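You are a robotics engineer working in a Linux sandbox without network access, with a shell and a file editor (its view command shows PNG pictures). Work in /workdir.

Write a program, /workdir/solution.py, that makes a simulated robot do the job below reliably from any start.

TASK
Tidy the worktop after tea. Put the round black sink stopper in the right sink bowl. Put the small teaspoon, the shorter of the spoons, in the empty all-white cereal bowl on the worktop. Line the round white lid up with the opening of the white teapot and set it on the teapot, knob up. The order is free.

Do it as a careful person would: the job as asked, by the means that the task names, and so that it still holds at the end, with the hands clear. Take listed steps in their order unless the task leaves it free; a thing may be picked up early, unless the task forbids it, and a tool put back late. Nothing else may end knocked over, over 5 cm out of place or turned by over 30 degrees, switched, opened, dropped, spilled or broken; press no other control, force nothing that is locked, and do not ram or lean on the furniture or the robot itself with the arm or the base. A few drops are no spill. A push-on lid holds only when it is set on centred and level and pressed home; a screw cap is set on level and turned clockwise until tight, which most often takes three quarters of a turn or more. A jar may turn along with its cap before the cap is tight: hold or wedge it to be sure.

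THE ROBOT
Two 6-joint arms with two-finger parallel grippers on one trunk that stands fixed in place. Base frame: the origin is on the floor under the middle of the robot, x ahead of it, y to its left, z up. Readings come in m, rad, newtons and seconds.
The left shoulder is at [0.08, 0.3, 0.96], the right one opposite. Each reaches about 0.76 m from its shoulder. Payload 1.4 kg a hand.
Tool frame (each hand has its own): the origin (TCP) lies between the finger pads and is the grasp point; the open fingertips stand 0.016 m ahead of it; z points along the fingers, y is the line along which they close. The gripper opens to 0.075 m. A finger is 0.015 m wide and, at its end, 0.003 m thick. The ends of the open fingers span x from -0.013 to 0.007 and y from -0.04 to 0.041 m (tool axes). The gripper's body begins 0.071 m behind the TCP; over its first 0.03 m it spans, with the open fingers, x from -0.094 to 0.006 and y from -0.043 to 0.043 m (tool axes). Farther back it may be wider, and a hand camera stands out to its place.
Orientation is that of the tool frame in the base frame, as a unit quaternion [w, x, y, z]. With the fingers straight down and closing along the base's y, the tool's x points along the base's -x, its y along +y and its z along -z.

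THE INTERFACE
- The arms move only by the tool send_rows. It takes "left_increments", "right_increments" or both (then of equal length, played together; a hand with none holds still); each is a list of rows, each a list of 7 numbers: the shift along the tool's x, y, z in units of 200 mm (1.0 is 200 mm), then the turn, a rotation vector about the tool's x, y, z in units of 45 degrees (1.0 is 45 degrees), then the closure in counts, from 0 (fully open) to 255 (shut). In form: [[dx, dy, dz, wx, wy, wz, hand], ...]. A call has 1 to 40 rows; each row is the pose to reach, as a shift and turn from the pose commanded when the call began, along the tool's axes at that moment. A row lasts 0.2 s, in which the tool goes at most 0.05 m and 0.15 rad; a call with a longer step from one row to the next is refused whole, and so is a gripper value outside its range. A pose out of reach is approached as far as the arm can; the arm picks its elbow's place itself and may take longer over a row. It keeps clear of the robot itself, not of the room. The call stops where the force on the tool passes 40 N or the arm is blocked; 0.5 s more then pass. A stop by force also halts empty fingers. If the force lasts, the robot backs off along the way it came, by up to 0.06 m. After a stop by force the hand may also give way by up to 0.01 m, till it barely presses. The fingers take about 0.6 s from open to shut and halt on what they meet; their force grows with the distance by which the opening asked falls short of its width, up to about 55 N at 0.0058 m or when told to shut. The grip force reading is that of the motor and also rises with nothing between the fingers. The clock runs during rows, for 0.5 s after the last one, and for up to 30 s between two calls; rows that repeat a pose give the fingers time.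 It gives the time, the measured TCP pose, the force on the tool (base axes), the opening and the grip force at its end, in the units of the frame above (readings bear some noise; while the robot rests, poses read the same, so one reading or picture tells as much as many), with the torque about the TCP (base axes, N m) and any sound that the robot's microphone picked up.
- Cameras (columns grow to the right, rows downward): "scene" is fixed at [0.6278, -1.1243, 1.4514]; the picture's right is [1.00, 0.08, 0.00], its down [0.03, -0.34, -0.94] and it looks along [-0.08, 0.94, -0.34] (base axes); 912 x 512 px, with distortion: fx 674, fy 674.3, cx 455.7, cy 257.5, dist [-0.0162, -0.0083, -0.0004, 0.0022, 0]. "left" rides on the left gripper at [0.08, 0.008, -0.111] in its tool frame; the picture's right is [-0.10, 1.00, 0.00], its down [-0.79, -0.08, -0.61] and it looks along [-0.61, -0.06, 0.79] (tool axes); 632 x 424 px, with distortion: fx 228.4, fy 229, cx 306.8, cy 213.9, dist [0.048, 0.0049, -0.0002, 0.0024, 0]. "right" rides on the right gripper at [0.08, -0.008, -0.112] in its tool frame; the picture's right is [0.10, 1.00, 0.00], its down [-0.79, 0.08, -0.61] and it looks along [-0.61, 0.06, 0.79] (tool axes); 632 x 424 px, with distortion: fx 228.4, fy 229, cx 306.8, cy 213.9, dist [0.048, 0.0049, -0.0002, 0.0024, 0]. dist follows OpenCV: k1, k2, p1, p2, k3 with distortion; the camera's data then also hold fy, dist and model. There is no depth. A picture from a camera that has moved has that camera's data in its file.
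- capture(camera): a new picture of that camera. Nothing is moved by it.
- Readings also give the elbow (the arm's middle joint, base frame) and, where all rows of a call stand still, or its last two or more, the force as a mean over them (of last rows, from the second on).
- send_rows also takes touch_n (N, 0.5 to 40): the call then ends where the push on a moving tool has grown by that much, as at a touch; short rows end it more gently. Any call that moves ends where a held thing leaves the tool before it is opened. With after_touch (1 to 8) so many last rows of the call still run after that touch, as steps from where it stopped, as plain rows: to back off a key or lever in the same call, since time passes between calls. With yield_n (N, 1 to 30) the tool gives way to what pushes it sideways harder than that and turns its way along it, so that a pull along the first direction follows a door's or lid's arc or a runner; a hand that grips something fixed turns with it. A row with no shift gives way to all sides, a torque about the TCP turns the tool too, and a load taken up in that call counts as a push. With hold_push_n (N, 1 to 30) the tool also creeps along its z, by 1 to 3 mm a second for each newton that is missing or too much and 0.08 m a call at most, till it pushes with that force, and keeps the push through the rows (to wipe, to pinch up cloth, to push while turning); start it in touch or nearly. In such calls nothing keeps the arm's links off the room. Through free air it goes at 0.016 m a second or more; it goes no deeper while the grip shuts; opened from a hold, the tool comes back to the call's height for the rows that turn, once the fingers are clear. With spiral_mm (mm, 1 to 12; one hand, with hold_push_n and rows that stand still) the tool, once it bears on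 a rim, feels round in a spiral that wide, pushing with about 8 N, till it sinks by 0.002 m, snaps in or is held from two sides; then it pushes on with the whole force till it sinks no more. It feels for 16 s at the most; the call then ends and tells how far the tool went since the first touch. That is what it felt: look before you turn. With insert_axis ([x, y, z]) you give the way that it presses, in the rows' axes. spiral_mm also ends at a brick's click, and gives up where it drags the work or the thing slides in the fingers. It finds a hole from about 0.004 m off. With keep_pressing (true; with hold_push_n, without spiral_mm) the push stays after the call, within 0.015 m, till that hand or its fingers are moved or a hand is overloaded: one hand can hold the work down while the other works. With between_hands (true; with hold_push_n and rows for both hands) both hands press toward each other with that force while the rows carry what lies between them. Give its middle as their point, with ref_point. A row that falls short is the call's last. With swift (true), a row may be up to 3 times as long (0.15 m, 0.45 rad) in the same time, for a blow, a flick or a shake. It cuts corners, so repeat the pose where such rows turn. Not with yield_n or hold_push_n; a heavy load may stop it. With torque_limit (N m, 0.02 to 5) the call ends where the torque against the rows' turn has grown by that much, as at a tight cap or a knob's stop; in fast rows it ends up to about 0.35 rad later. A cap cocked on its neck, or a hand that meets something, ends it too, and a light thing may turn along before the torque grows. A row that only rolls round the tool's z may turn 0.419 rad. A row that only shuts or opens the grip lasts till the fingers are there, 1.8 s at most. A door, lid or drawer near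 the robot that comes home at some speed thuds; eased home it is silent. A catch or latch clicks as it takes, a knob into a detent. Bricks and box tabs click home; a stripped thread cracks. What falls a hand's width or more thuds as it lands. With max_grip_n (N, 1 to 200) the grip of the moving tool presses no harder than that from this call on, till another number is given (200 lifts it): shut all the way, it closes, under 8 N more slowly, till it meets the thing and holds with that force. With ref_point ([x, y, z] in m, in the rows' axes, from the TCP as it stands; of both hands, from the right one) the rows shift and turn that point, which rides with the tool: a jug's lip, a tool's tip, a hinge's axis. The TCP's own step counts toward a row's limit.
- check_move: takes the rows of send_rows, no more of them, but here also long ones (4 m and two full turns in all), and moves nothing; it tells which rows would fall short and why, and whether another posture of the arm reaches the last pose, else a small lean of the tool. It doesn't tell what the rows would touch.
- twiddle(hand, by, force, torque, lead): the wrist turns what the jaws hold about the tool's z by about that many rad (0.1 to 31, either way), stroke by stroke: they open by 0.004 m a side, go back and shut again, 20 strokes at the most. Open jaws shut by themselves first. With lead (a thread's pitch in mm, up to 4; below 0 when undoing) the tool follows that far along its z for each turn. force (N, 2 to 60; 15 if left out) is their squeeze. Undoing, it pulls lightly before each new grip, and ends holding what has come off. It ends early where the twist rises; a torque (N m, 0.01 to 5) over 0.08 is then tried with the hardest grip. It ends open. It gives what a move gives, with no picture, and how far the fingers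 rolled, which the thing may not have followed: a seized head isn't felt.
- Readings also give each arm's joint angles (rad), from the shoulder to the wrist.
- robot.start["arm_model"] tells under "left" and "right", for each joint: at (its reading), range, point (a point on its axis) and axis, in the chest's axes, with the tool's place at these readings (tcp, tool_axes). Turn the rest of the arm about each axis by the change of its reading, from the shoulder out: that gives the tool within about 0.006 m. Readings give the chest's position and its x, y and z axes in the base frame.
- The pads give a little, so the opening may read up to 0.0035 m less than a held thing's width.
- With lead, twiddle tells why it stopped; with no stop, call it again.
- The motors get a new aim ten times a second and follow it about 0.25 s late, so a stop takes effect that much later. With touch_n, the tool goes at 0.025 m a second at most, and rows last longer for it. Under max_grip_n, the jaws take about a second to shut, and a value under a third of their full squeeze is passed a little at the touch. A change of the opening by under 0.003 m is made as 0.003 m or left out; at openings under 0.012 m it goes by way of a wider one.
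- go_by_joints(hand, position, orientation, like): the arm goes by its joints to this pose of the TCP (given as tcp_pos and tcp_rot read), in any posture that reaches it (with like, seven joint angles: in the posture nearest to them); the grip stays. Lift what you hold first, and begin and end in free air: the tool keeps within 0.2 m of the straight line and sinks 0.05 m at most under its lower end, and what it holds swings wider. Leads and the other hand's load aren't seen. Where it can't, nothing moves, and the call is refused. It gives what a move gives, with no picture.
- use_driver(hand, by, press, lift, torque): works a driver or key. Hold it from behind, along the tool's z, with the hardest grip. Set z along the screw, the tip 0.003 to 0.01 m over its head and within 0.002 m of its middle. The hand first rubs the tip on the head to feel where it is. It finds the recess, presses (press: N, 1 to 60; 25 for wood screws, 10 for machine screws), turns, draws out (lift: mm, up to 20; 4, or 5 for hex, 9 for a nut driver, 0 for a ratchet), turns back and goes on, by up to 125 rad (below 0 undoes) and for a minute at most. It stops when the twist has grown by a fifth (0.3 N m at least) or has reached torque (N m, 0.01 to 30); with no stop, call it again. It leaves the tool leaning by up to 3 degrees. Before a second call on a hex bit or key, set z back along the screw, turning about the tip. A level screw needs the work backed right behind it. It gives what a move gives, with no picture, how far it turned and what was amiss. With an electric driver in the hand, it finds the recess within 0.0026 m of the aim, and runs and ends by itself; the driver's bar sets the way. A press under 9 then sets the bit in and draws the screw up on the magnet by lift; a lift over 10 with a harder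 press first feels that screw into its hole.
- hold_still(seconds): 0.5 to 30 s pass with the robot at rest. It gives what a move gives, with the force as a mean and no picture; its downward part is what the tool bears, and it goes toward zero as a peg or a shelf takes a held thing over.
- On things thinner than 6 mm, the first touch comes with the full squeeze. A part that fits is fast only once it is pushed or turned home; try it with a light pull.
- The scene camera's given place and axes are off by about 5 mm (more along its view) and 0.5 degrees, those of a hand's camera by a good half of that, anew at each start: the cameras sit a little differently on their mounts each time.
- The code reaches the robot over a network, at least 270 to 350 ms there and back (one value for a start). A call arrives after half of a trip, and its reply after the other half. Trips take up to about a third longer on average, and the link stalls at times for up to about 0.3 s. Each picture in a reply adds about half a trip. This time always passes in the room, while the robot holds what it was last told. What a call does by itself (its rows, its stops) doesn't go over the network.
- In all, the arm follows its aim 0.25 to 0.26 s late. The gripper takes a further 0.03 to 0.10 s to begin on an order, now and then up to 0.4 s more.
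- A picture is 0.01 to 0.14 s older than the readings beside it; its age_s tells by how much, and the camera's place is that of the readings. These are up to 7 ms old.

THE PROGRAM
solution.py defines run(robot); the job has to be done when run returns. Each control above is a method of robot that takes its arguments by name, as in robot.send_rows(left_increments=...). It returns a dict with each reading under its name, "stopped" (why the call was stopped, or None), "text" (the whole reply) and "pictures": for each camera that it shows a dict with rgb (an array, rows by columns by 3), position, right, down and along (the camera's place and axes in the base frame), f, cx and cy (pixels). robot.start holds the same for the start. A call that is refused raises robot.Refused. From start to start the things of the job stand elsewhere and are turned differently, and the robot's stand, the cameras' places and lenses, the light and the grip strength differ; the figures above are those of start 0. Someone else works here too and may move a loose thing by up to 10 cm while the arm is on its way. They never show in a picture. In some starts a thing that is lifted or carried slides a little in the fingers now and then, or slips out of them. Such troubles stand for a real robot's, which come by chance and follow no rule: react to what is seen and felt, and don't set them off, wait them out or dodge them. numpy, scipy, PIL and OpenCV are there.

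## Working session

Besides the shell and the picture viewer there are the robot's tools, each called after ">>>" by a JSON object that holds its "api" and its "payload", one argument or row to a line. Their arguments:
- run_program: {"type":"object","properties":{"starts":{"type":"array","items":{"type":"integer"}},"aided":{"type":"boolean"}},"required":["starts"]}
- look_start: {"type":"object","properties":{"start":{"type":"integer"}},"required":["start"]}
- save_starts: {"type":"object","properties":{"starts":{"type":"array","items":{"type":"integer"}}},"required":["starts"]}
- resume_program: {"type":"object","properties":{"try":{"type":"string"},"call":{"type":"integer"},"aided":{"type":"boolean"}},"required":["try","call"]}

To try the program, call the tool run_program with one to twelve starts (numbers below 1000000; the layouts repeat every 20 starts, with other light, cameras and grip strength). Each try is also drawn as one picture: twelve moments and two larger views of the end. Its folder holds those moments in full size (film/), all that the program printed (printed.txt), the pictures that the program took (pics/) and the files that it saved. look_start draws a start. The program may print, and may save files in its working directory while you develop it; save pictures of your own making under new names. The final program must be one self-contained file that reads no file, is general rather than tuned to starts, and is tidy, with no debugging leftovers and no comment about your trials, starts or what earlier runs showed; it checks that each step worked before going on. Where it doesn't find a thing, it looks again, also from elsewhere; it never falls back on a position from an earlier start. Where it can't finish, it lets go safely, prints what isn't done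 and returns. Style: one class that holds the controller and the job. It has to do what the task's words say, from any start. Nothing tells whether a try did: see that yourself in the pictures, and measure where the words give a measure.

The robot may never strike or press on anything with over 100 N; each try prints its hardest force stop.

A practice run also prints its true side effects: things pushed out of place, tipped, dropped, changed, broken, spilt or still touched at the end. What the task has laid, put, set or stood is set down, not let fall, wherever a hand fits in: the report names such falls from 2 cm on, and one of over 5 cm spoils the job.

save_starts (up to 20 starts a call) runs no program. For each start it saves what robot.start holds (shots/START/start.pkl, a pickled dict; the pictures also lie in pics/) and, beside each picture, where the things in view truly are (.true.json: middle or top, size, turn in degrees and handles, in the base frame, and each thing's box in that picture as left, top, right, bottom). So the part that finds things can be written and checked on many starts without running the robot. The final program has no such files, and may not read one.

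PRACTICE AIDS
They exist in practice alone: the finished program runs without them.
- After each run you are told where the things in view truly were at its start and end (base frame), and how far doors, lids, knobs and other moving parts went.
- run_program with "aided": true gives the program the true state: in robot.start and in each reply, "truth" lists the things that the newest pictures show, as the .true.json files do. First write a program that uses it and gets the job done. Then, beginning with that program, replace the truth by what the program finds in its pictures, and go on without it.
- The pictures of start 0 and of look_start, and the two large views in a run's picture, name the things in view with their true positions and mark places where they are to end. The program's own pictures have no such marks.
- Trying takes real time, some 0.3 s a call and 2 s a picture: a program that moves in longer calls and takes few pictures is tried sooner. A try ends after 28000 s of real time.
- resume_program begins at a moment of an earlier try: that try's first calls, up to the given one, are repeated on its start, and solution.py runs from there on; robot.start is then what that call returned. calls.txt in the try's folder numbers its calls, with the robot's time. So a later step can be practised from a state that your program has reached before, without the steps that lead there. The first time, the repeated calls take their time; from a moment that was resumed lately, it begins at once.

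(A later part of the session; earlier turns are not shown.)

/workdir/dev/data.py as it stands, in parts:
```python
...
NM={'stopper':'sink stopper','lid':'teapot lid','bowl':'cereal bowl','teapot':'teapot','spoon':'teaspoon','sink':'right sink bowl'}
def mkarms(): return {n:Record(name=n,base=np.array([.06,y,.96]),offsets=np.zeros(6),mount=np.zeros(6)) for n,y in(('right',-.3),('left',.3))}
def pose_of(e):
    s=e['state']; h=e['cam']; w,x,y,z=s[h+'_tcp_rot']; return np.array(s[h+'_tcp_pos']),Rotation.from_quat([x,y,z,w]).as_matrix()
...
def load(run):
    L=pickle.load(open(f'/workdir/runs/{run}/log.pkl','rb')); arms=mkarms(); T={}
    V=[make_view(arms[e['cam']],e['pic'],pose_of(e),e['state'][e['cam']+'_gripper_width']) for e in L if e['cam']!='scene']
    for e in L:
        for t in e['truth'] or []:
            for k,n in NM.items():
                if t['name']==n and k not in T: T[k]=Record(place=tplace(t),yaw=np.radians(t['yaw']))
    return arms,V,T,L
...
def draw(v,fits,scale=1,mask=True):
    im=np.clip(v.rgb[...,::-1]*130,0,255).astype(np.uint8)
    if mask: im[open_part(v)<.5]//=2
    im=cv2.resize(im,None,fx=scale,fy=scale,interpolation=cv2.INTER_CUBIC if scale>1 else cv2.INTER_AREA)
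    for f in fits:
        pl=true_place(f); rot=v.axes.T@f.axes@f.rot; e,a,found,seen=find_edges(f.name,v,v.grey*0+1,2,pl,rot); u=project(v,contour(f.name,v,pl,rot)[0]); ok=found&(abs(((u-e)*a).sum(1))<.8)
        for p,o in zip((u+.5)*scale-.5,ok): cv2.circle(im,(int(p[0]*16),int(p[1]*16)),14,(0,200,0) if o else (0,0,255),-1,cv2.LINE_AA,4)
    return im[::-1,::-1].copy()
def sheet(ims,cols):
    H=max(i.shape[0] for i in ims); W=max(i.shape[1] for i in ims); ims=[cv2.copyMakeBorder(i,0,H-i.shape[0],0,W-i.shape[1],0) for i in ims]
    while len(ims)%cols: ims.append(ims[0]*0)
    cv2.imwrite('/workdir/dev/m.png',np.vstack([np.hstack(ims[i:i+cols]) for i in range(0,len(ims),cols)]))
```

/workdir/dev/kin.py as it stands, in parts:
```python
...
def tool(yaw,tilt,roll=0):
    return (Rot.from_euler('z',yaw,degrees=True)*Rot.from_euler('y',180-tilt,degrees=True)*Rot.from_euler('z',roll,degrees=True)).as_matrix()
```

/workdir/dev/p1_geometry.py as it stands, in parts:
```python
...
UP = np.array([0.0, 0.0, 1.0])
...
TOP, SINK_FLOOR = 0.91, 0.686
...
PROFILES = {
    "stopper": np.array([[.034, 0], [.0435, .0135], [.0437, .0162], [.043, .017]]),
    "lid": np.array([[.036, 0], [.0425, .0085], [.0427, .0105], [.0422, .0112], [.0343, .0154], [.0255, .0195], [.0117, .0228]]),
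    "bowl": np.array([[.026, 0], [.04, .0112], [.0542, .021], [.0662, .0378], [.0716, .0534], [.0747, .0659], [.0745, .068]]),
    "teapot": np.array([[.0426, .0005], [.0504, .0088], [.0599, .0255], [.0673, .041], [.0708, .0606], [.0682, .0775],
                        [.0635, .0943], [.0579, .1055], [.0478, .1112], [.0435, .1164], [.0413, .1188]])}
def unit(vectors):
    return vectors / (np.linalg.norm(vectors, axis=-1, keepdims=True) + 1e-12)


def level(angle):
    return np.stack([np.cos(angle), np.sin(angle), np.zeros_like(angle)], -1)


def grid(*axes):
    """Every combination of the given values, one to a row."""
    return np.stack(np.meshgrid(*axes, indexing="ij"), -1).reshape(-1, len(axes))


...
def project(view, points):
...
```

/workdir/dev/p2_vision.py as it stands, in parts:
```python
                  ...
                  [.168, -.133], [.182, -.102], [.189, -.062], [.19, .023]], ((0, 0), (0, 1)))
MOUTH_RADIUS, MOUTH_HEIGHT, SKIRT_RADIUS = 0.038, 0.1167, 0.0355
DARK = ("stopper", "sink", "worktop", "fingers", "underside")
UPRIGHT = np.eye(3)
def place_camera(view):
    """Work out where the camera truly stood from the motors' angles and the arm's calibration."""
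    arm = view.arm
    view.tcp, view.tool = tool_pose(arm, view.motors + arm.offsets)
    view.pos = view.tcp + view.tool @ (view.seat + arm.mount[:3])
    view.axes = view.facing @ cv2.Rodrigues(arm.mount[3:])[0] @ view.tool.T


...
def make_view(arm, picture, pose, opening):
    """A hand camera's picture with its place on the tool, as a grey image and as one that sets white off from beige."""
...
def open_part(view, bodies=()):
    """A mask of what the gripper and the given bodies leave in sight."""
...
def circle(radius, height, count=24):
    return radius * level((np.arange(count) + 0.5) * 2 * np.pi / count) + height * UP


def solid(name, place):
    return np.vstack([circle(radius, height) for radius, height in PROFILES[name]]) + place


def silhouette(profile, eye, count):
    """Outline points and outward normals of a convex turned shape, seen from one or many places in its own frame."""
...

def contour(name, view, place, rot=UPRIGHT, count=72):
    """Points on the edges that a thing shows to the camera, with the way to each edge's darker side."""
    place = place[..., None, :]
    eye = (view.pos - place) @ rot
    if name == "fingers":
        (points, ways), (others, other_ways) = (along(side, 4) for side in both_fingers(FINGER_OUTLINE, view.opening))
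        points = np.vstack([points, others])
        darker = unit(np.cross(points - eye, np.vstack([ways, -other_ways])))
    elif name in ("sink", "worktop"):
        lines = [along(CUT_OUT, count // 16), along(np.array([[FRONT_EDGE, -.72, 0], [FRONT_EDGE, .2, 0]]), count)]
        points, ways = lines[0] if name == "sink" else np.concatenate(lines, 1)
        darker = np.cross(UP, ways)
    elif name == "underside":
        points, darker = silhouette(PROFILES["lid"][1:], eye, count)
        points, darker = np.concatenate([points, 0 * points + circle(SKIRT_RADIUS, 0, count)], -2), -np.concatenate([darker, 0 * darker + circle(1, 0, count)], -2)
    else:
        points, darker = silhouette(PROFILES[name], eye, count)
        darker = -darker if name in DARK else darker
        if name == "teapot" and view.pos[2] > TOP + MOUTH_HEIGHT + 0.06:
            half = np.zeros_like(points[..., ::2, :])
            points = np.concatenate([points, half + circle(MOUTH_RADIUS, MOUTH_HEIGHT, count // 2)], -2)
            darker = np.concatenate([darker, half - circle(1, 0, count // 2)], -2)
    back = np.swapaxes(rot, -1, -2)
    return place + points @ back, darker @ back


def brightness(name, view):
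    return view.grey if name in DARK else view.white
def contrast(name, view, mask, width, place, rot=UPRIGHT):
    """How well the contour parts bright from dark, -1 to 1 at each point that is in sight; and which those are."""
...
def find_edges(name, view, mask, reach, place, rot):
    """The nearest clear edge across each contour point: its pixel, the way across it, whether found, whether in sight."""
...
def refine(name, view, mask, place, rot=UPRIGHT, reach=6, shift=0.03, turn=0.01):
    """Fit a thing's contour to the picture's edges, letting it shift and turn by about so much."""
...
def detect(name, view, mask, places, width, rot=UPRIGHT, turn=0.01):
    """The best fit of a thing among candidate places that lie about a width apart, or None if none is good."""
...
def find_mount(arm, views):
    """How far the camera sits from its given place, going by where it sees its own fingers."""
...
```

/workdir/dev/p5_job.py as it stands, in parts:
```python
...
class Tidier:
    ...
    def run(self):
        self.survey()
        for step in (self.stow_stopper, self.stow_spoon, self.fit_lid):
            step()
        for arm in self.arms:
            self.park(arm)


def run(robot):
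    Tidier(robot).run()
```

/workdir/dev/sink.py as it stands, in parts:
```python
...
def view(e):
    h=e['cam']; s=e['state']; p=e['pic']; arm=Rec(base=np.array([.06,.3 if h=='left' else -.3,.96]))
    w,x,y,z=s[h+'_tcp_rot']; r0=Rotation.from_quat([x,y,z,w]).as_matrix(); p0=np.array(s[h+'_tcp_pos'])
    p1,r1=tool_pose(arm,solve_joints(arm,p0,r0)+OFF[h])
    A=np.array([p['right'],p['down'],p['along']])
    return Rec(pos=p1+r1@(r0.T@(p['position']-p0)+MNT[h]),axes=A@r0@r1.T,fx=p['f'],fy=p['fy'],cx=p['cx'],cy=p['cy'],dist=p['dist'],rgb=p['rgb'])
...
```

View /workdir/dev/m.png

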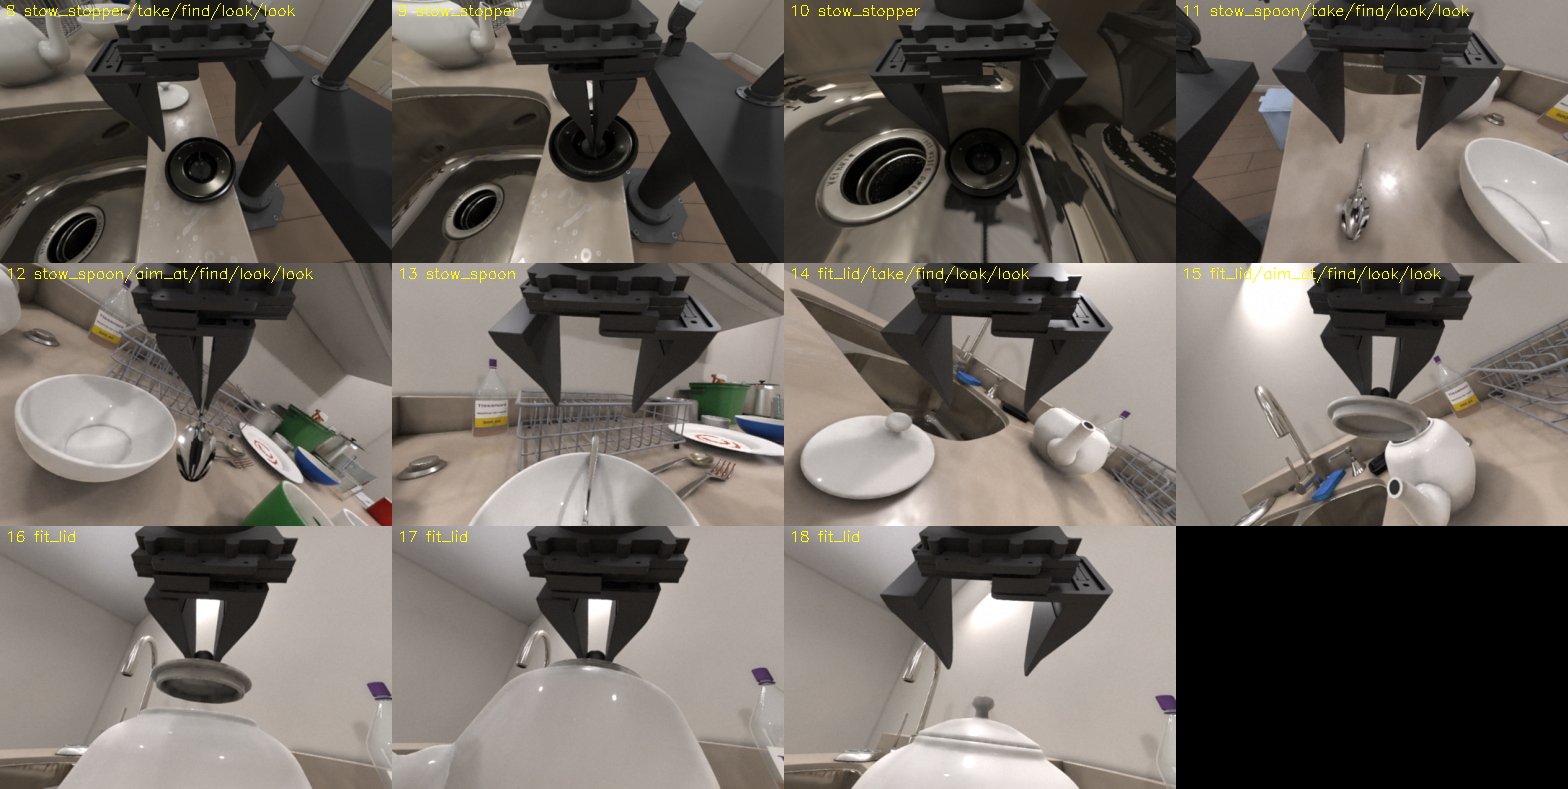

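View /workdir/runs/012_start3/film.png

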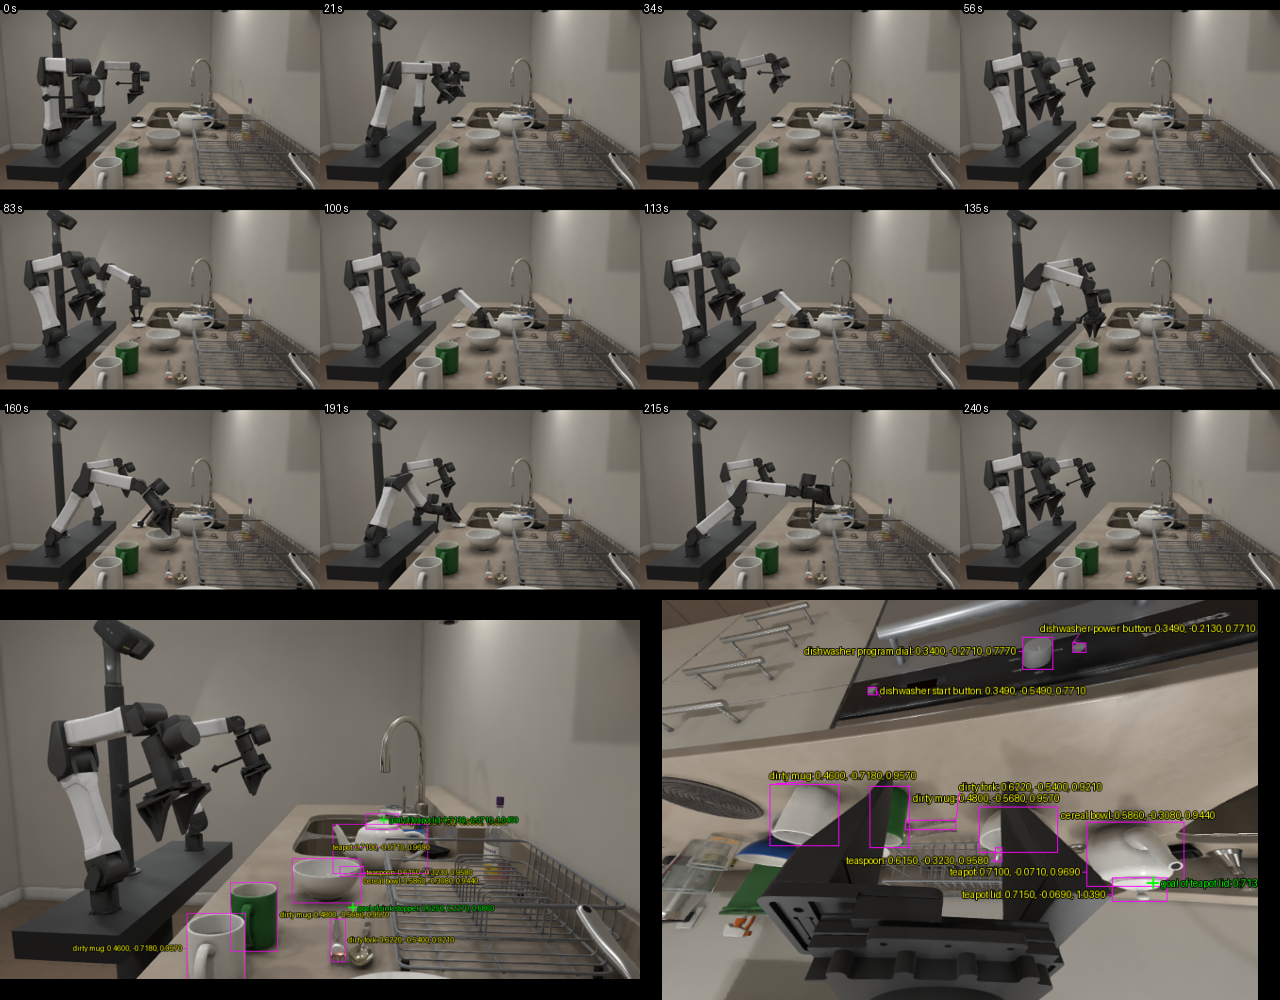

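```bash
cd /workdir/dev; export OMP_NUM_THREADS=1
cat >> data.py <<'E'
def entry(run,i,L=None):
    L=L or pickle.load(open(f'/workdir/runs/{run}/log.pkl','rb')); e=L[i]; a=mkarms()[e['cam']]
    a.offsets=e.get('offsets',np.radians([0.3,0.8,-1.1,0.2,0.7,-4.6])); a.mount=e.get('mount',np.zeros(6)); a.load=e.get('load')
    v=make_view(a,e['pic'],pose_of(e),e['state'][e['cam']+'_gripper_width'])
    T={k:t for t in e['truth'] or [] for k,n in NM.items() if t['name']==n}
    return e,v,T
def tpot(t): return np.r_[t['centre'][:2],TOP]+.0044*level(np.radians(t['yaw']))
def crop(im,v,p,w,h,scale):
    u=(np.array(v.grey.shape[::-1])-project(v,p))*scale; return cv2.getRectSubPix(im,(int(w*scale),int(h*scale)),tuple(map(float,u)))
E
cat > t16.py <<'E'
from data import *
from p5_job import *
ims=[]
for run,I in(('012_start3',[16]),('006_start0',[10,12,20,28,36,44,52])):
  for i in I:
    e,v,T=entry(run,i); m=open_part(v)
    if run[:3]=='006': find_mount(v.arm,[v]); place_camera(v)
    p0=v.tcp+.006*v.tool[:,2]-.033*UP; s=np.arange(-.009,.0091,.003)
    f=detect('underside',v,m,p0+grid(s,s,s),.002,turn=.1)
    g=detect('teapot',v,open_part(v,[solid('lid',f.place)]),tpot(T['teapot'])+grid(s*1.5,s*1.5,s),.003,turn=.02)
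    t=T['lid']; tl=np.array(t['centre'])-tpot(T['teapot'])
    print(run,i,f'lid q{f.quality:.2f} {f.seen:.2f}',f.rot[:,2],t['tilt'],'inhand',(f.place-v.tcp)@v.tool, end=' ')
    if g: print(f'pot q{g.quality:.2f} {g.seen:.2f}',g.rot[:,2],'rel err',((f.place+.02*f.rot[:,2]-(g.place+.117*(g.rot[:,2]-UP))-tl)*1e3).round(1))
    else: print()
    ims.append(crop(draw(v,[x for x in(f,g) if x],1.5,False),v,f.place-.02*UP,330,220,1.5))
sheet(ims,3)
E
python t16.py
```

```text
012_start3 16 lid q0.41 0.96 [-0.018  0.016  1.   ] 1 inhand [0.028 0.001 0.014] Traceback (most recent call last):
  File "/workdir/dev/t16.py", line 10, in <module>
    g=detect('teapot',v,open_part(v,[solid('lid',f.place)]),tpot(T['teapot'])+grid(s*1.5,s*1.5,s),.003,turn=.02)
                                                 ^^^^^^^
AttributeError: 'NoneType' object has no attribute 'place'
```

View /workdir/dev/m.png

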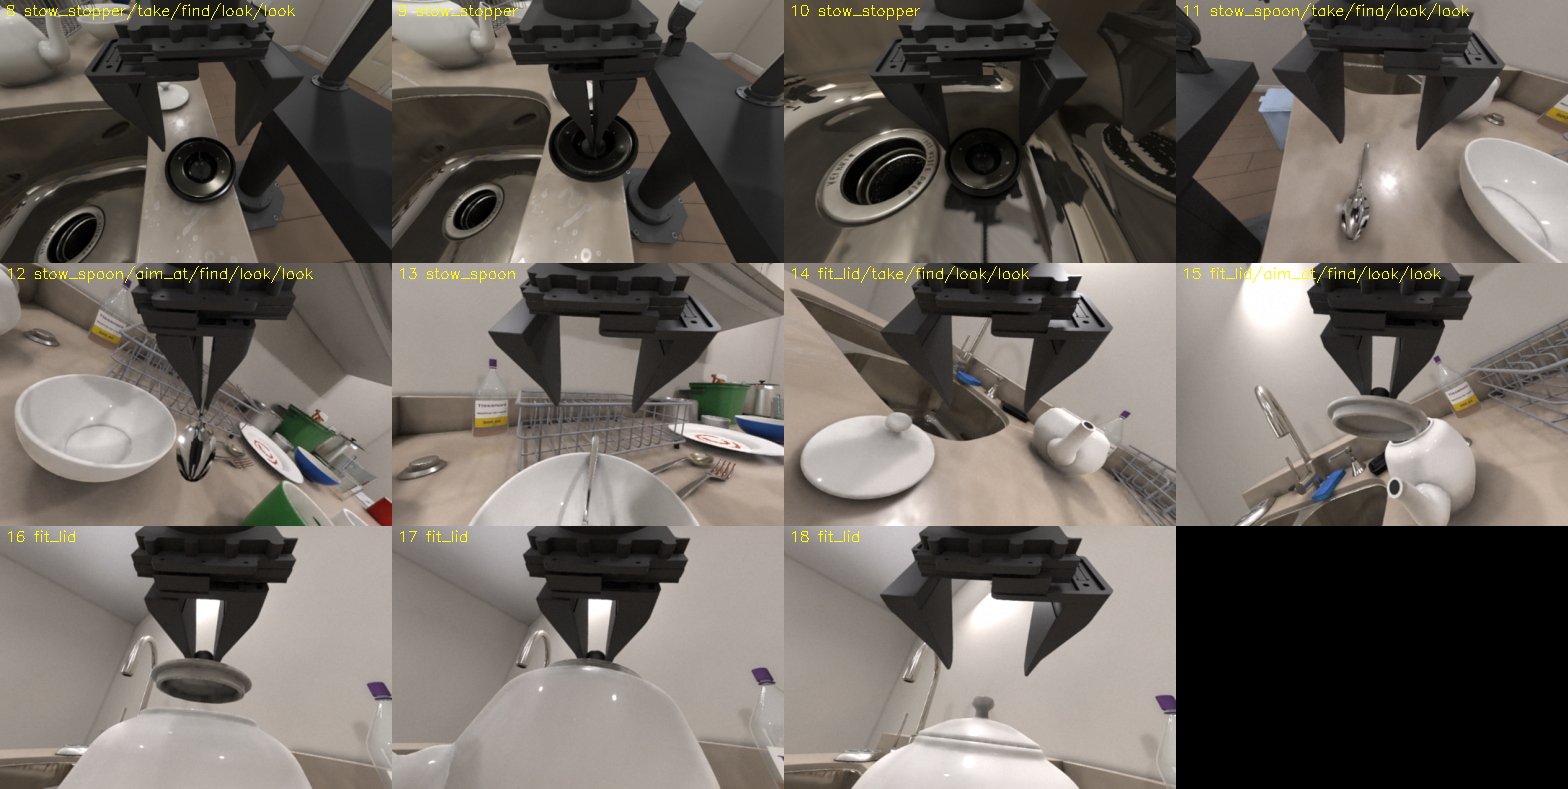

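```bash
cd /workdir/dev; export OMP_NUM_THREADS=1; cat > t16.py <<'E'
from data import *
from p5_job import *
ims=[]
for run,I in(('012_start3',[16]),('006_start0',[10,12,20,28,36,44,52])):
  for i in I:
    e,v,T=entry(run,i); m=open_part(v)
    if run[:3]=='006': find_mount(v.arm,[v]); place_camera(v)
    p0=v.tcp+.006*v.tool[:,2]-.033*UP; s=np.arange(-.009,.0091,.003)
    P=p0+grid(s,s,s); f=refine('underside',v,m,P[contrast('underside',v,m,.002,P)[0].mean(-1).argmax()],reach=5,turn=.1)
    m=open_part(v,[solid('lid',f.place)]); P=tpot(T['teapot'])+grid(s*1.5,s*1.5,s)
    g=refine('teapot',v,m,P[contrast('teapot',v,m,.003,P)[0].mean(-1).argmax()],turn=.02)
    t=T['lid']; tl=np.array(t['centre'])-tpot(T['teapot'])
    print(run,i,f'lid q{f.quality:.2f} {f.seen:.2f}',f.rot[:,2],t['tilt'],'inhand',(f.place-v.tcp)@v.tool, end=' ')
    print(f'pot q{g.quality:.2f} {g.seen:.2f}',g.rot[:,2],'rel err',((f.place+.02*f.rot[:,2]-(g.place+.117*(g.rot[:,2]-UP))-tl)*1e3).round(1))
    if len(ims)<4: ims.append(crop(draw(v,[x for x in(f,g) if x],2.4,False),v,f.place-.02*UP,320,190,2.4))
sheet(ims,2)
E
python t16.py
```

```text
012_start3 16 lid q0.37 0.95 [0.027 0.011 1.   ] 1 inhand [0.031 0.    0.011] pot q0.83 0.43 [-0.015 -0.019  1.   ] rel err [5.5 6.  4.8]
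006_start0 10 lid q0.24 0.96 [-0.022 -0.02   1.   ] 1 inhand [0.04  0.001 0.013] pot q1.00 0.42 [-0.    -0.005  1.   ] rel err [ 1.   0.4 -0.8]
006_start0 12 lid q0.33 0.97 [-0.045 -0.033  0.998] 0 inhand [0.04  0.001 0.013] pot q0.91 0.46 [-0.015 -0.01   1.   ] rel err [2.4 1.9 0.7]
006_start0 20 lid q0.09 0.95 [-0.023 -0.022  0.999] 1 inhand [0.037 0.    0.011] pot q0.37 0.40 [-0.015 -0.005  1.   ] rel err [15.6 13.9  8.9]
006_start0 28 lid q0.30 0.96 [0.033 0.013 0.999] 1 inhand [0.031 0.001 0.011] pot q0.89 0.42 [-0.018 -0.01   1.   ] rel err [2.3 1.1 0. ]
006_start0 36 lid q0.27 0.95 [0.03  0.007 1.   ] 1 inhand [0.03  0.001 0.012] pot q0.92 0.42 [-0.013 -0.01   1.   ] rel err [3.  0.5 0.4]
006_start0 44 lid q0.16 0.96 [0.018 0.018 1.   ] 4 inhand [0.039 0.001 0.019] pot q0.73 0.47 [-0.005 -0.006  1.   ] rel err [8.9 3.8 2.7]
006_start0 52 lid q0.24 0.99 [-0.019 -0.022  1.   ] 1 inhand [0.043 0.001 0.014] pot q0.52 0.43 [0.046 0.03  0.999] rel err [12.   4.   7.6]
```

View /workdir/dev/m.png

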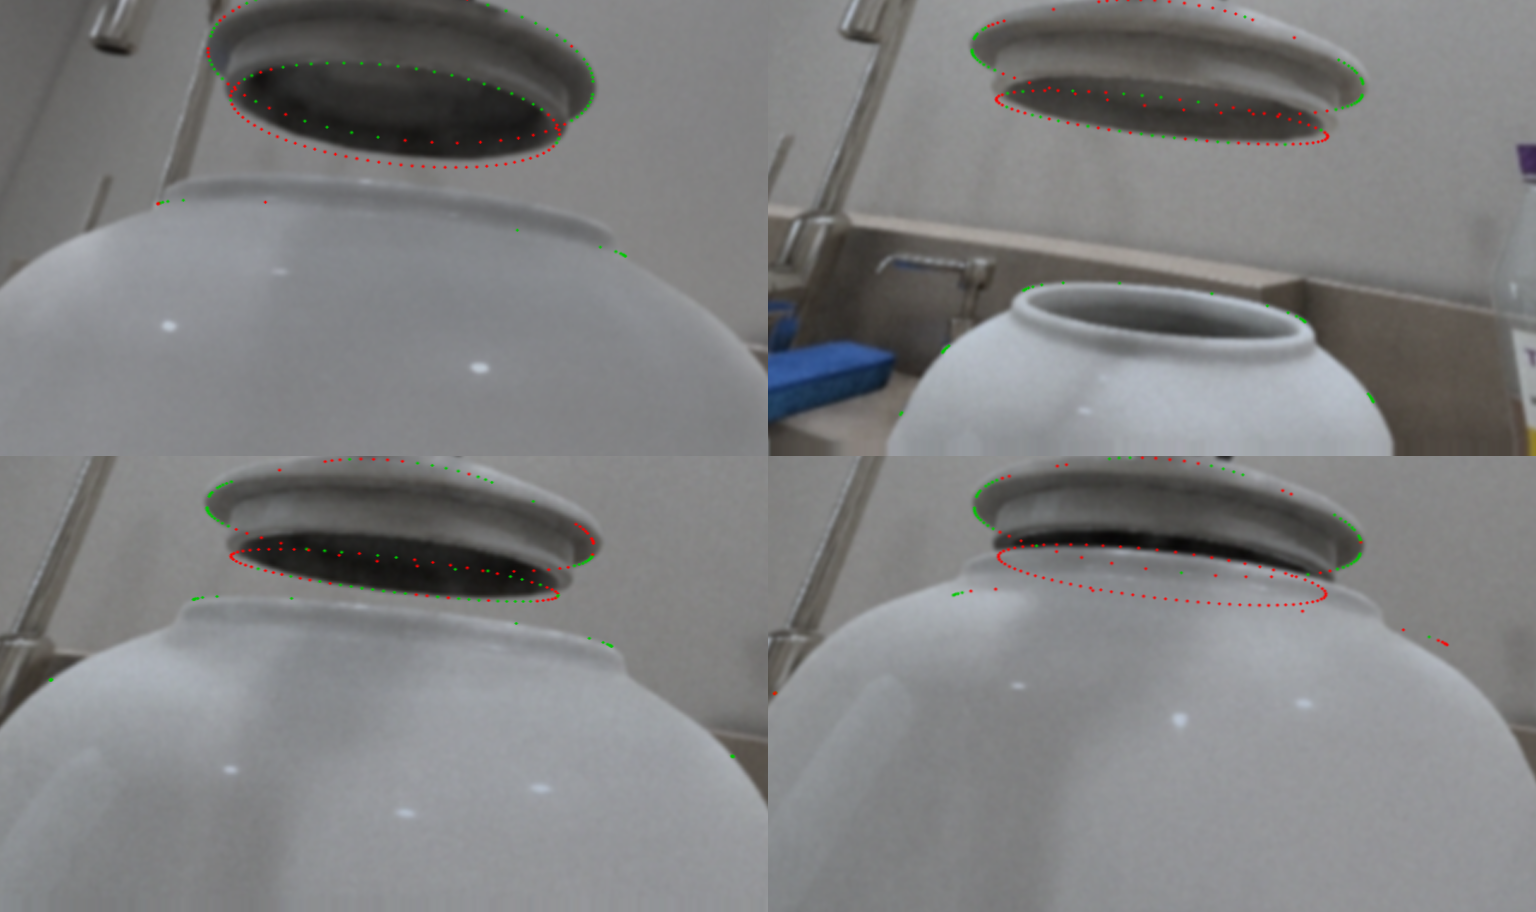

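```bash
cd /workdir/dev; export OMP_NUM_THREADS=1; python - <<'E'
s=open('p2_vision.py').read()
a=s.index('    elif name == "underside":'); b=s.index('    back = np.swapaxes')
s=s[:a]+'''    elif name == "underside":
        facing = np.arctan2(eye[..., 1], eye[..., 0])
        skirt, flange = (level(facing + np.linspace(-span, span, count // 2)) for span in (3.05, 1.9))
        points = np.concatenate([SKIRT[0] * skirt + SKIRT[1] * UP, FLANGE[0] * flange + FLANGE[1] * UP], -2)
        darker = -np.concatenate([skirt, flange], -2)
    elif name == "rim":
        points, darker = bead(eye, count // 2)
    else:
        points, darker = silhouette(PROFILES[name], eye, count)
        darker = -darker if name in DARK else darker
        if name == "teapot" and view.pos[2] > TOP + RIM[1] + 0.06:
            half = np.zeros_like(points[..., ::2, :])
            points = np.concatenate([points, half + circle(.038, .1167, count // 2)], -2)
            darker = np.concatenate([darker, half - circle(1, 0, count // 2)], -2)
'''+s[b:]
s=s.replace('''def contour(name''','''def bead(eye, count):
    """Outline points and outward normals of the teapot's rounded rim, inside and outside."""
    radius, height, tube = RIM
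    core = circle(radius, height, count)
    normal = unit(np.cross(np.cross(UP, core), eye - core))
    return np.concatenate([core + tube * normal, core - tube * normal], -2), np.concatenate([normal, -normal], -2)


def contour(name''')
s=s.replace("MOUTH_RADIUS, MOUTH_HEIGHT, SKIRT_RADIUS = 0.038, 0.1167, 0.0355","""# Radius and height of the teapot's rim (with its thickness), and of the two edges that the lid shows from below.
RIM, SKIRT, FLANGE = [.0408, .1162, .0027], [.0365, .001], [.0427, .0095]""")
open('p2_vision.py','w').write(s)
E
cat > t17.py <<'E'
from data import *
import p2_vision as P2
from p5_job import *
D=[]
for run,I in(('012_start3',[15,16]),('006_start0',[8,10,12,28,36])):
  for i in I:
    e,v,T=entry(run,i); m=open_part(v)
    if run[:3]=='006': find_mount(v.arm,[v]); place_camera(v)
    p0=v.tcp+.006*v.tool[:,2]-.033*UP; s=np.arange(-.012,.0121,.002); rot=UPRIGHT
    if e.get('load'): p0=v.tcp+v.tool@e['load'].place; rot=v.tool@e['load'].rot
    P=p0+grid(s,s,s); f=refine('underside',v,m,P[contrast('underside',v,m,.0015,P,rot)[0].mean(-1).argmax()],rot,reach=4,turn=.1); D.append((v,m,f,T))
for it in range(4):
    E=[find_edges('underside',v,m,2.5,f.place,f.rot) for v,m,f,T in D]
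    def res(x):
        P2.SKIRT[0]=x[0]; P2.FLANGE[1]=x[1]; o=[]
        for (v,m,f,T),(ed,ac,fo,se),c in zip(D,E,x[2:].reshape(-1,6)):
            o.append(((project(v,contour('underside',v,f.place+c[:3],Rotation.from_rotvec(c[3:]).as_matrix()@f.rot)[0])-ed)*ac).sum(1)[fo]); o.append(c[5:]*100)
        return np.concatenate(o)
    r=least_squares(res,np.r_[P2.SKIRT[0],P2.FLANGE[1],np.zeros(6*len(D))],loss='cauchy',f_scale=.5,x_scale=.001); res(r.x); print(r.x[:2]*1e3,np.median(abs(r.fun)))
    D=[(v,m,refine('underside',v,m,f.place,f.rot,reach=3,turn=.1),T) for v,m,f,T in D]
ims=[]
for v,m,f,T in D:
    t=T['lid']; print(f'q{f.quality:.2f}',f.rot[:,2],t['tilt'],(f.place-v.tcp)@v.tool,((f.place+.02*f.rot[:,2]-t['centre'])*1e3).round(1))
    ims.append(crop(draw(v,[f],2.4,False),v,f.place+.005*UP,210,110,2.4))
v,m,f,T=D[3]; s=np.arange(-.012,.0121,.002); P=tpot(T['teapot'])+grid(s,s,s)
g=refine('rim',v,m,P[contrast('rim',v,m,.0015,P)[0].mean(-1).argmax()],reach=3,turn=.02); print(g.quality,g.place-tpot(T['teapot']),g.rot[:,2])
ims.append(crop(draw(v,[g],2.4,False),v,g.place+.115*UP,210,110,2.4))
sheet(ims,3)
E
python t17.py
```

```text
[36.741  9.331] 0.9007361528582747
[36.668  9.319] 0.644820831423143
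[36.797  9.168] 0.48104063278555836
[36.525  9.111] 0.7029515707374325
q0.25 [ 0.667 -0.367  0.649] 46 [0.029 0.003 0.016] [ 3.6  1.9 -0.9]
q0.04 [-0.225  0.155  0.962] 1 [ 0.036 -0.005 -0.   ] [-11.   -9.   -2.1]
q0.02 [-0.039  0.283  0.958] 2 [ 0.042 -0.003  0.008] [ 3.1  2.  -6.3]
q0.05 [ 0.088 -0.136  0.987] 1 [0.04  0.004 0.011] [ 8.2 -1.4  1.1]
q0.03 [ 0.225 -0.357  0.907] 0 [0.039 0.003 0.015] [13.1 -3.8  2.2]
q0.01 [-0.159  0.21   0.965] 1 [ 0.034 -0.     0.004] [-0.9  0.2  0.8]
q0.04 [-0.09   0.161  0.983] 1 [ 0.03  -0.001  0.012] [7.1 1.1 2.5]
-0.022863559424877167 [ 0.009 -0.     0.005] [-0.003 -0.005  1.   ]
```

View /workdir/dev/m.png

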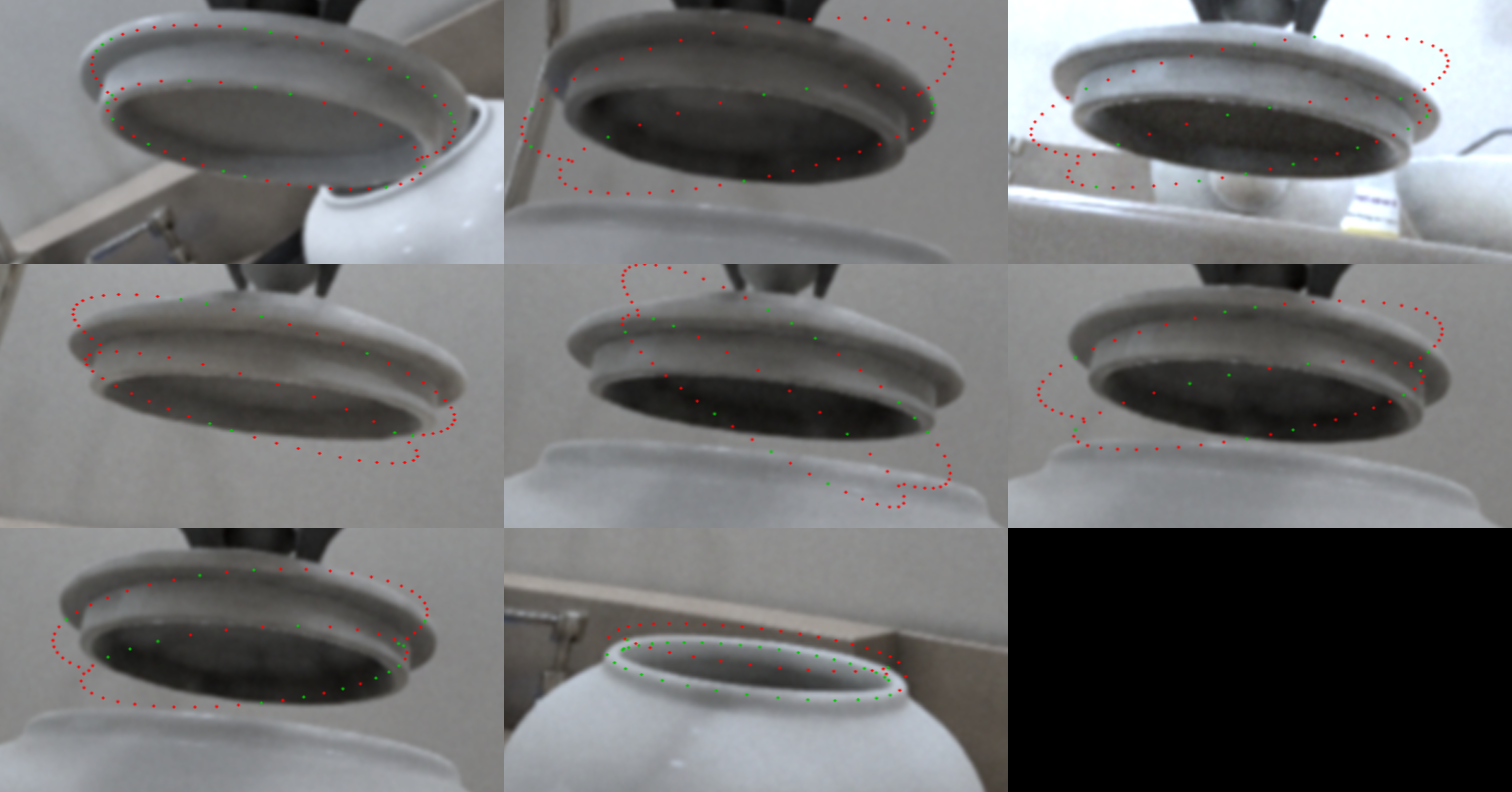

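```bash
cd /workdir/dev; export OMP_NUM_THREADS=1; python - <<'E'
s=open('p2_vision.py').read()
a=s.index('    elif name == "underside":'); b=s.index('    back = np.swapaxes')
s=s[:a]+'''    elif name in ARCS:
        points, darker = arcs(ARCS[name], eye, count)
    else:
        points, darker = silhouette(PROFILES[name], eye, count)
        darker = -darker if name in DARK else darker
        if name == "teapot" and view.pos[2] > TOP + 0.16:
            points, darker = np.concatenate([(points, darker), arcs(ARCS["rim"][:1], eye, count)], -2)
'''+s[b:]
a=s.index('def bead('); b=s.index('def contour(name')
s=s[:a]+'''def arcs(table, eye, count):
    """Outline points of rounded rims, seen from one or many places in their own frame, and the way to the darker side."""
    pieces = [np.linspace(row, row[[0, 1, 2, 3, 5, 4]], int(count * (row[5] - row[4]) / 12)) for row in table]
    radius, height, tube, side, angle, _ = np.vstack(pieces).T[..., None]
    spoke = level(np.arctan2(eye[..., 1], eye[..., 0]) + angle[:, 0])
    core = radius * spoke + height * UP
    outward = unit(np.cross(np.cross(UP, spoke), eye - core))
    outward *= np.sign(eye[..., 2:] - height)
    return core + tube * outward, side * outward


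'''+s[b:]
a=s.index("# Radius and height of the teapot's rim"); b=s.index('DARK =')
s=s[:a]+'''# Edges of the teapot's rim, and of the lid seen from below: radius, height, how far the edge lies outside that ring,
# on which side it is darker, and from which angle to which it shows, counted from the camera's side.
ARCS = {"rim": np.array([[.0408, .1162, -.0027, -1, -3.05, 3.05], [.0408, .1162, .0027, 1, -3.05, 3.05]]),
        "underside": np.array([[.0355, .0015, -.0015, -1, -1.5, 1.5], [.0355, .0015, .0015, -1, 1.2, 5.08],
                               [.0412, .0098, .0015, -1, .6, 1.8], [.0412, .0098, .0015, -1, -1.8, -.6]])}
'''+s[b:]
s=s.replace("        darker = np.cross(UP, ways)\n","        darker = unit(np.cross(eye - points, ways))\n")
open('p2_vision.py','w').write(s)
s=open('t17.py').read()
s=s.replace("P2.SKIRT[0]=x[0]; P2.FLANGE[1]=x[1];","A=ARCS['underside']; A[:2,0]=x[0]; A[2:,1]=x[1]; A[0,2]=-x[2]; A[1,2]=x[2];").replace("x[2:].reshape","x[3:].reshape").replace("np.r_[P2.SKIRT[0],P2.FLANGE[1],","np.r_[ARCS['underside'][0,0],ARCS['underside'][2,1],ARCS['underside'][1,2],").replace("r.x[:2]","r.x[:3]")
open('t17.py','w').write(s)
E
python t17.py
```

```text
[35.131  9.24   1.457] 0.23682465986162604
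[34.829  8.278  1.454] 0.23771138107936102
[34.925  7.957  1.5  ] 0.24019953411408634
[34.953  7.818  1.519] 0.2568389587529725
q0.54 [ 0.639 -0.289  0.713] 46 [0.026 0.005 0.018] [5.8 5.  2.1]
q0.80 [ 0.011 -0.01   1.   ] 1 [0.03 0.   0.01] [-1.6 -1.   3.3]
q0.85 [0.017 0.01  1.   ] 2 [0.038 0.001 0.017] [13.2  0.5 -2.8]
q0.73 [ 0.007 -0.001  1.   ] 1 [0.039 0.    0.012] [ 9.3 -0.9  2.9]
q0.76 [-0.01  -0.005  1.   ] 0 [0.039 0.    0.012] [7.2 0.1 4.5]
q0.79 [-0.    -0.008  1.   ] 1 [0.03  0.001 0.01 ] [ 7.7 -0.8  4.4]
q0.81 [-0.005 -0.012  1.   ] 1 [0.029 0.001 0.01 ] [ 7.3 -1.6  4.3]
-0.04661596338782045 [ 0.008 -0.001  0.005] [-0.001 -0.005  1.   ]
```

View /workdir/dev/m.png

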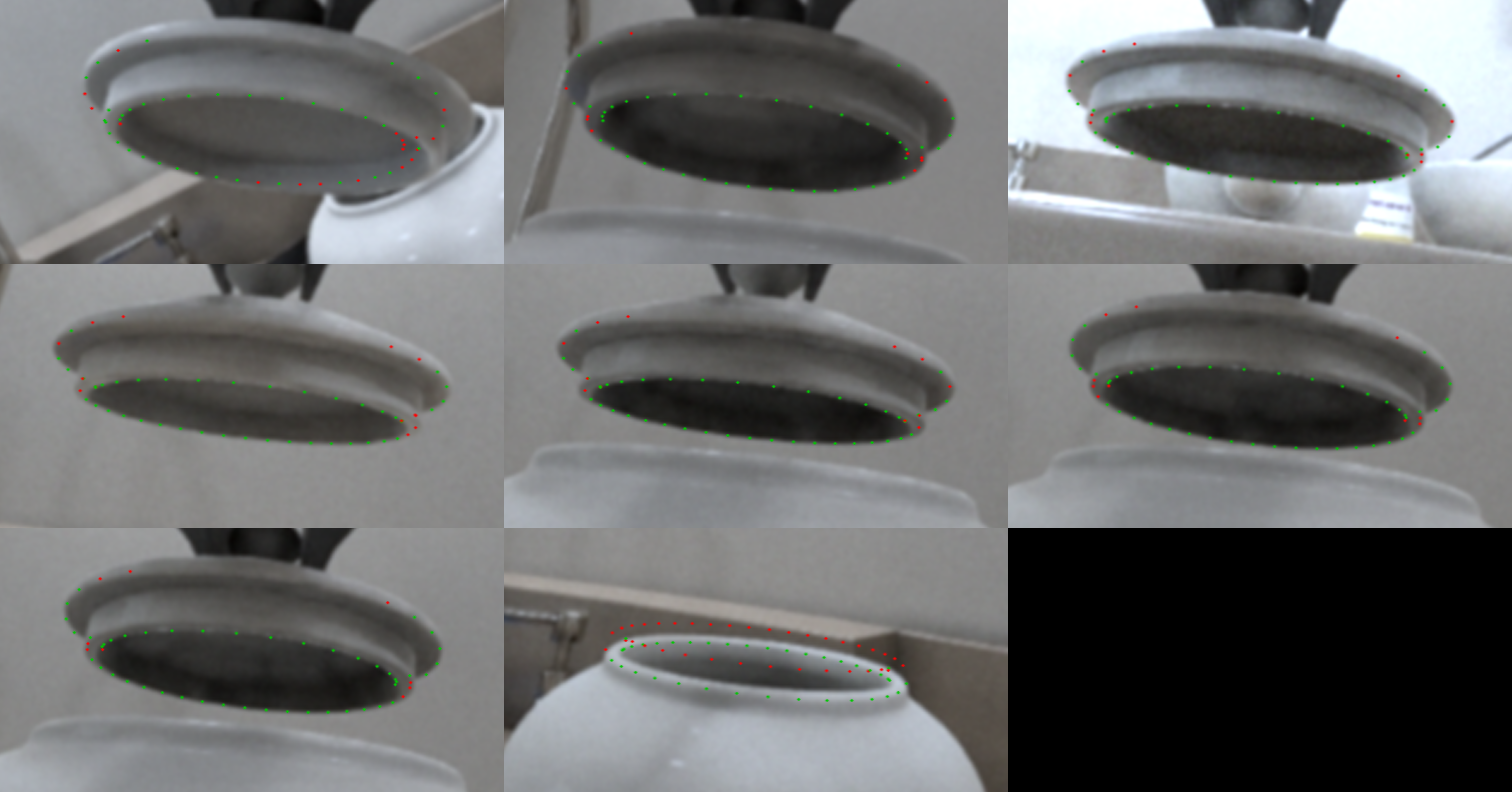

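```bash
cd /workdir/dev; export OMP_NUM_THREADS=1; cat > steps.py <<'E'
import sys,pickle,numpy as np
np.set_printoptions(suppress=True,precision=1,linewidth=200)
C=pickle.load(open(f'/workdir/runs/{sys.argv[1]}/calls.pkl','rb')); h=sys.argv[2]; a,b=map(int,sys.argv[3:5]); end=np.array(C[b-1][2][h+'_tcp_pos'])
for i in range(a-1,b):
    k,tag,o=C[i]; print(i+1,[t for t in tag.split('/') if t in('settle','lower','travel','grip','rise')][-1:],(np.array(o[h+'_tcp_pos'])-end)*1e3,o[h+'_contact_force'],o[h+'_gripper_width'])
E
python steps.py 012_start3 left 42 58; python steps.py 012_start0 left 50 57; python steps.py 012_start3 right 121 139
```

```text
42 ['travel'] [ 0.3  0.2 46.9] [-3.2, 1.0, 1.8] 0.002
43 ['settle'] [ 0.5 -0.3 30.9] [-3.9, 1.0, 0.5] 0.002
44 ['settle'] [-1.7 -0.2 19.2] [-8.3, 1.7, 1.7] 0.002
45 ['settle'] [ 4.  -1.8 21.4] [-7.5, 0.1, 1.3] 0.002
46 ['settle'] [ 3.8 -1.3 19.7] [1.7, -1.1, 1.1] 0.002
47 ['settle'] [-3.   0.1 13.6] [4.4, -1.1, -1.4] 0.002
48 ['settle'] [-2.5  0.5 16.6] [6.3, -1.0, -2.1] 0.002
49 ['settle'] [-0.2 -0.2 19.3] [-0.8, -0.2, -2.0] 0.002
50 ['settle'] [ 3.4 -2.  20.6] [8.8, -1.9, -4.3] 0.002
51 ['lower'] [ 2.7 -0.9 19.5] [-3.3, 0.0, -1.4] 0.002
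52 ['lower'] [ 4.5 -1.2 18. ] [-5.1, 0.4, 0.9] 0.002
53 ['lower'] [ 3.4 -1.7 16.9] [5.2, -1.3, -1.2] 0.002
54 ['lower'] [-2.3  0.6  9.5] [-6.3, 2.0, 1.8] 0.002
55 ['lower'] [ 1.  -0.5  6.6] [3.7, -1.8, -1.4] 0.002
56 ['lower'] [ 1.8 -0.3  6.1] [-6.0, 0.8, 2.1] 0.002
57 ['lower'] [ 1.4 -0.2  2.9] [0.1, 0.4, 1.3] 0.002
58 ['lower'] [0. 0. 0.] [-1.4, 0.3, 1.6] 0.002
50 ['settle'] [-2.   0.   9.8] [-6.5, -0.6, -0.2] 0.0016
51 ['lower'] [-0.3  0.   8.8] [3.9, -1.1, -1.1] 0.0016
52 ['lower'] [-1.  -0.6  3.6] [-1.3, 0.1, 2.0] 0.0016
53 ['lower'] [-0.8 -0.7  1.9] [-13.4, 0.0, 2.8] 0.0016
54 ['lower'] [-0.5 -0.4  1.8] [-1.8, -0.9, 3.2] 0.0016
55 ['lower'] [-0.3 -0.3 -0.1] [-9.5, -0.1, 4.2] 0.0016
56 ['lower'] [-0.1 -0.5 -0.2] [-3.4, 0.4, 3.7] 0.0016
57 ['lower'] [0. 0. 0.] [3.4, -0.2, 4.2] 0.0016
121 ['travel'] [-4.9 -3.7 34.5] [-10.6, -1.8, -3.0] 0.0185
122 ['settle'] [-0.5 -1.  29.3] [-16.3, -4.2, -4.7] 0.0185
123 ['settle'] [ 2.5 -0.5 17.2] [-2.8, -0.3, -1.6] 0.0185
124 ['settle'] [ 1.8  0.7 16.6] [10.7, 1.9, 0.9] 0.0185
125 ['settle'] [-1.4  0.4 20.1] [-4.2, -0.9, -4.2] 0.0185
126 ['settle'] [-1.9  0.5 24.5] [7.4, 1.5, -0.2] 0.0185
127 ['settle'] [-0.9  0.1 26.2] [8.8, 1.9, 0.9] 0.0185
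128 ['settle'] [-1.6  0.  27.9] [-6.9, -1.9, -3.6] 0.0185
129 ['settle'] [-2.3  0.2 27.3] [-11.6, -2.3, -5.5] 0.0185Traceback (most recent call last):
  File "/workdir/dev/steps.py", line 5, in <module>
    k,tag,o=C[i]; print(i+1,[t for t in tag.split('/') if t in('settle','lower','travel','grip','rise')][-1:],(np.array(o[h+'_tcp_pos'])-end)*1e3,o[h+'_contact_force'],o[h+'_gripper_width'])
                                                                                                                        ~^^^^^^^^^^^^^^
KeyError: 'right_tcp_pos'
```

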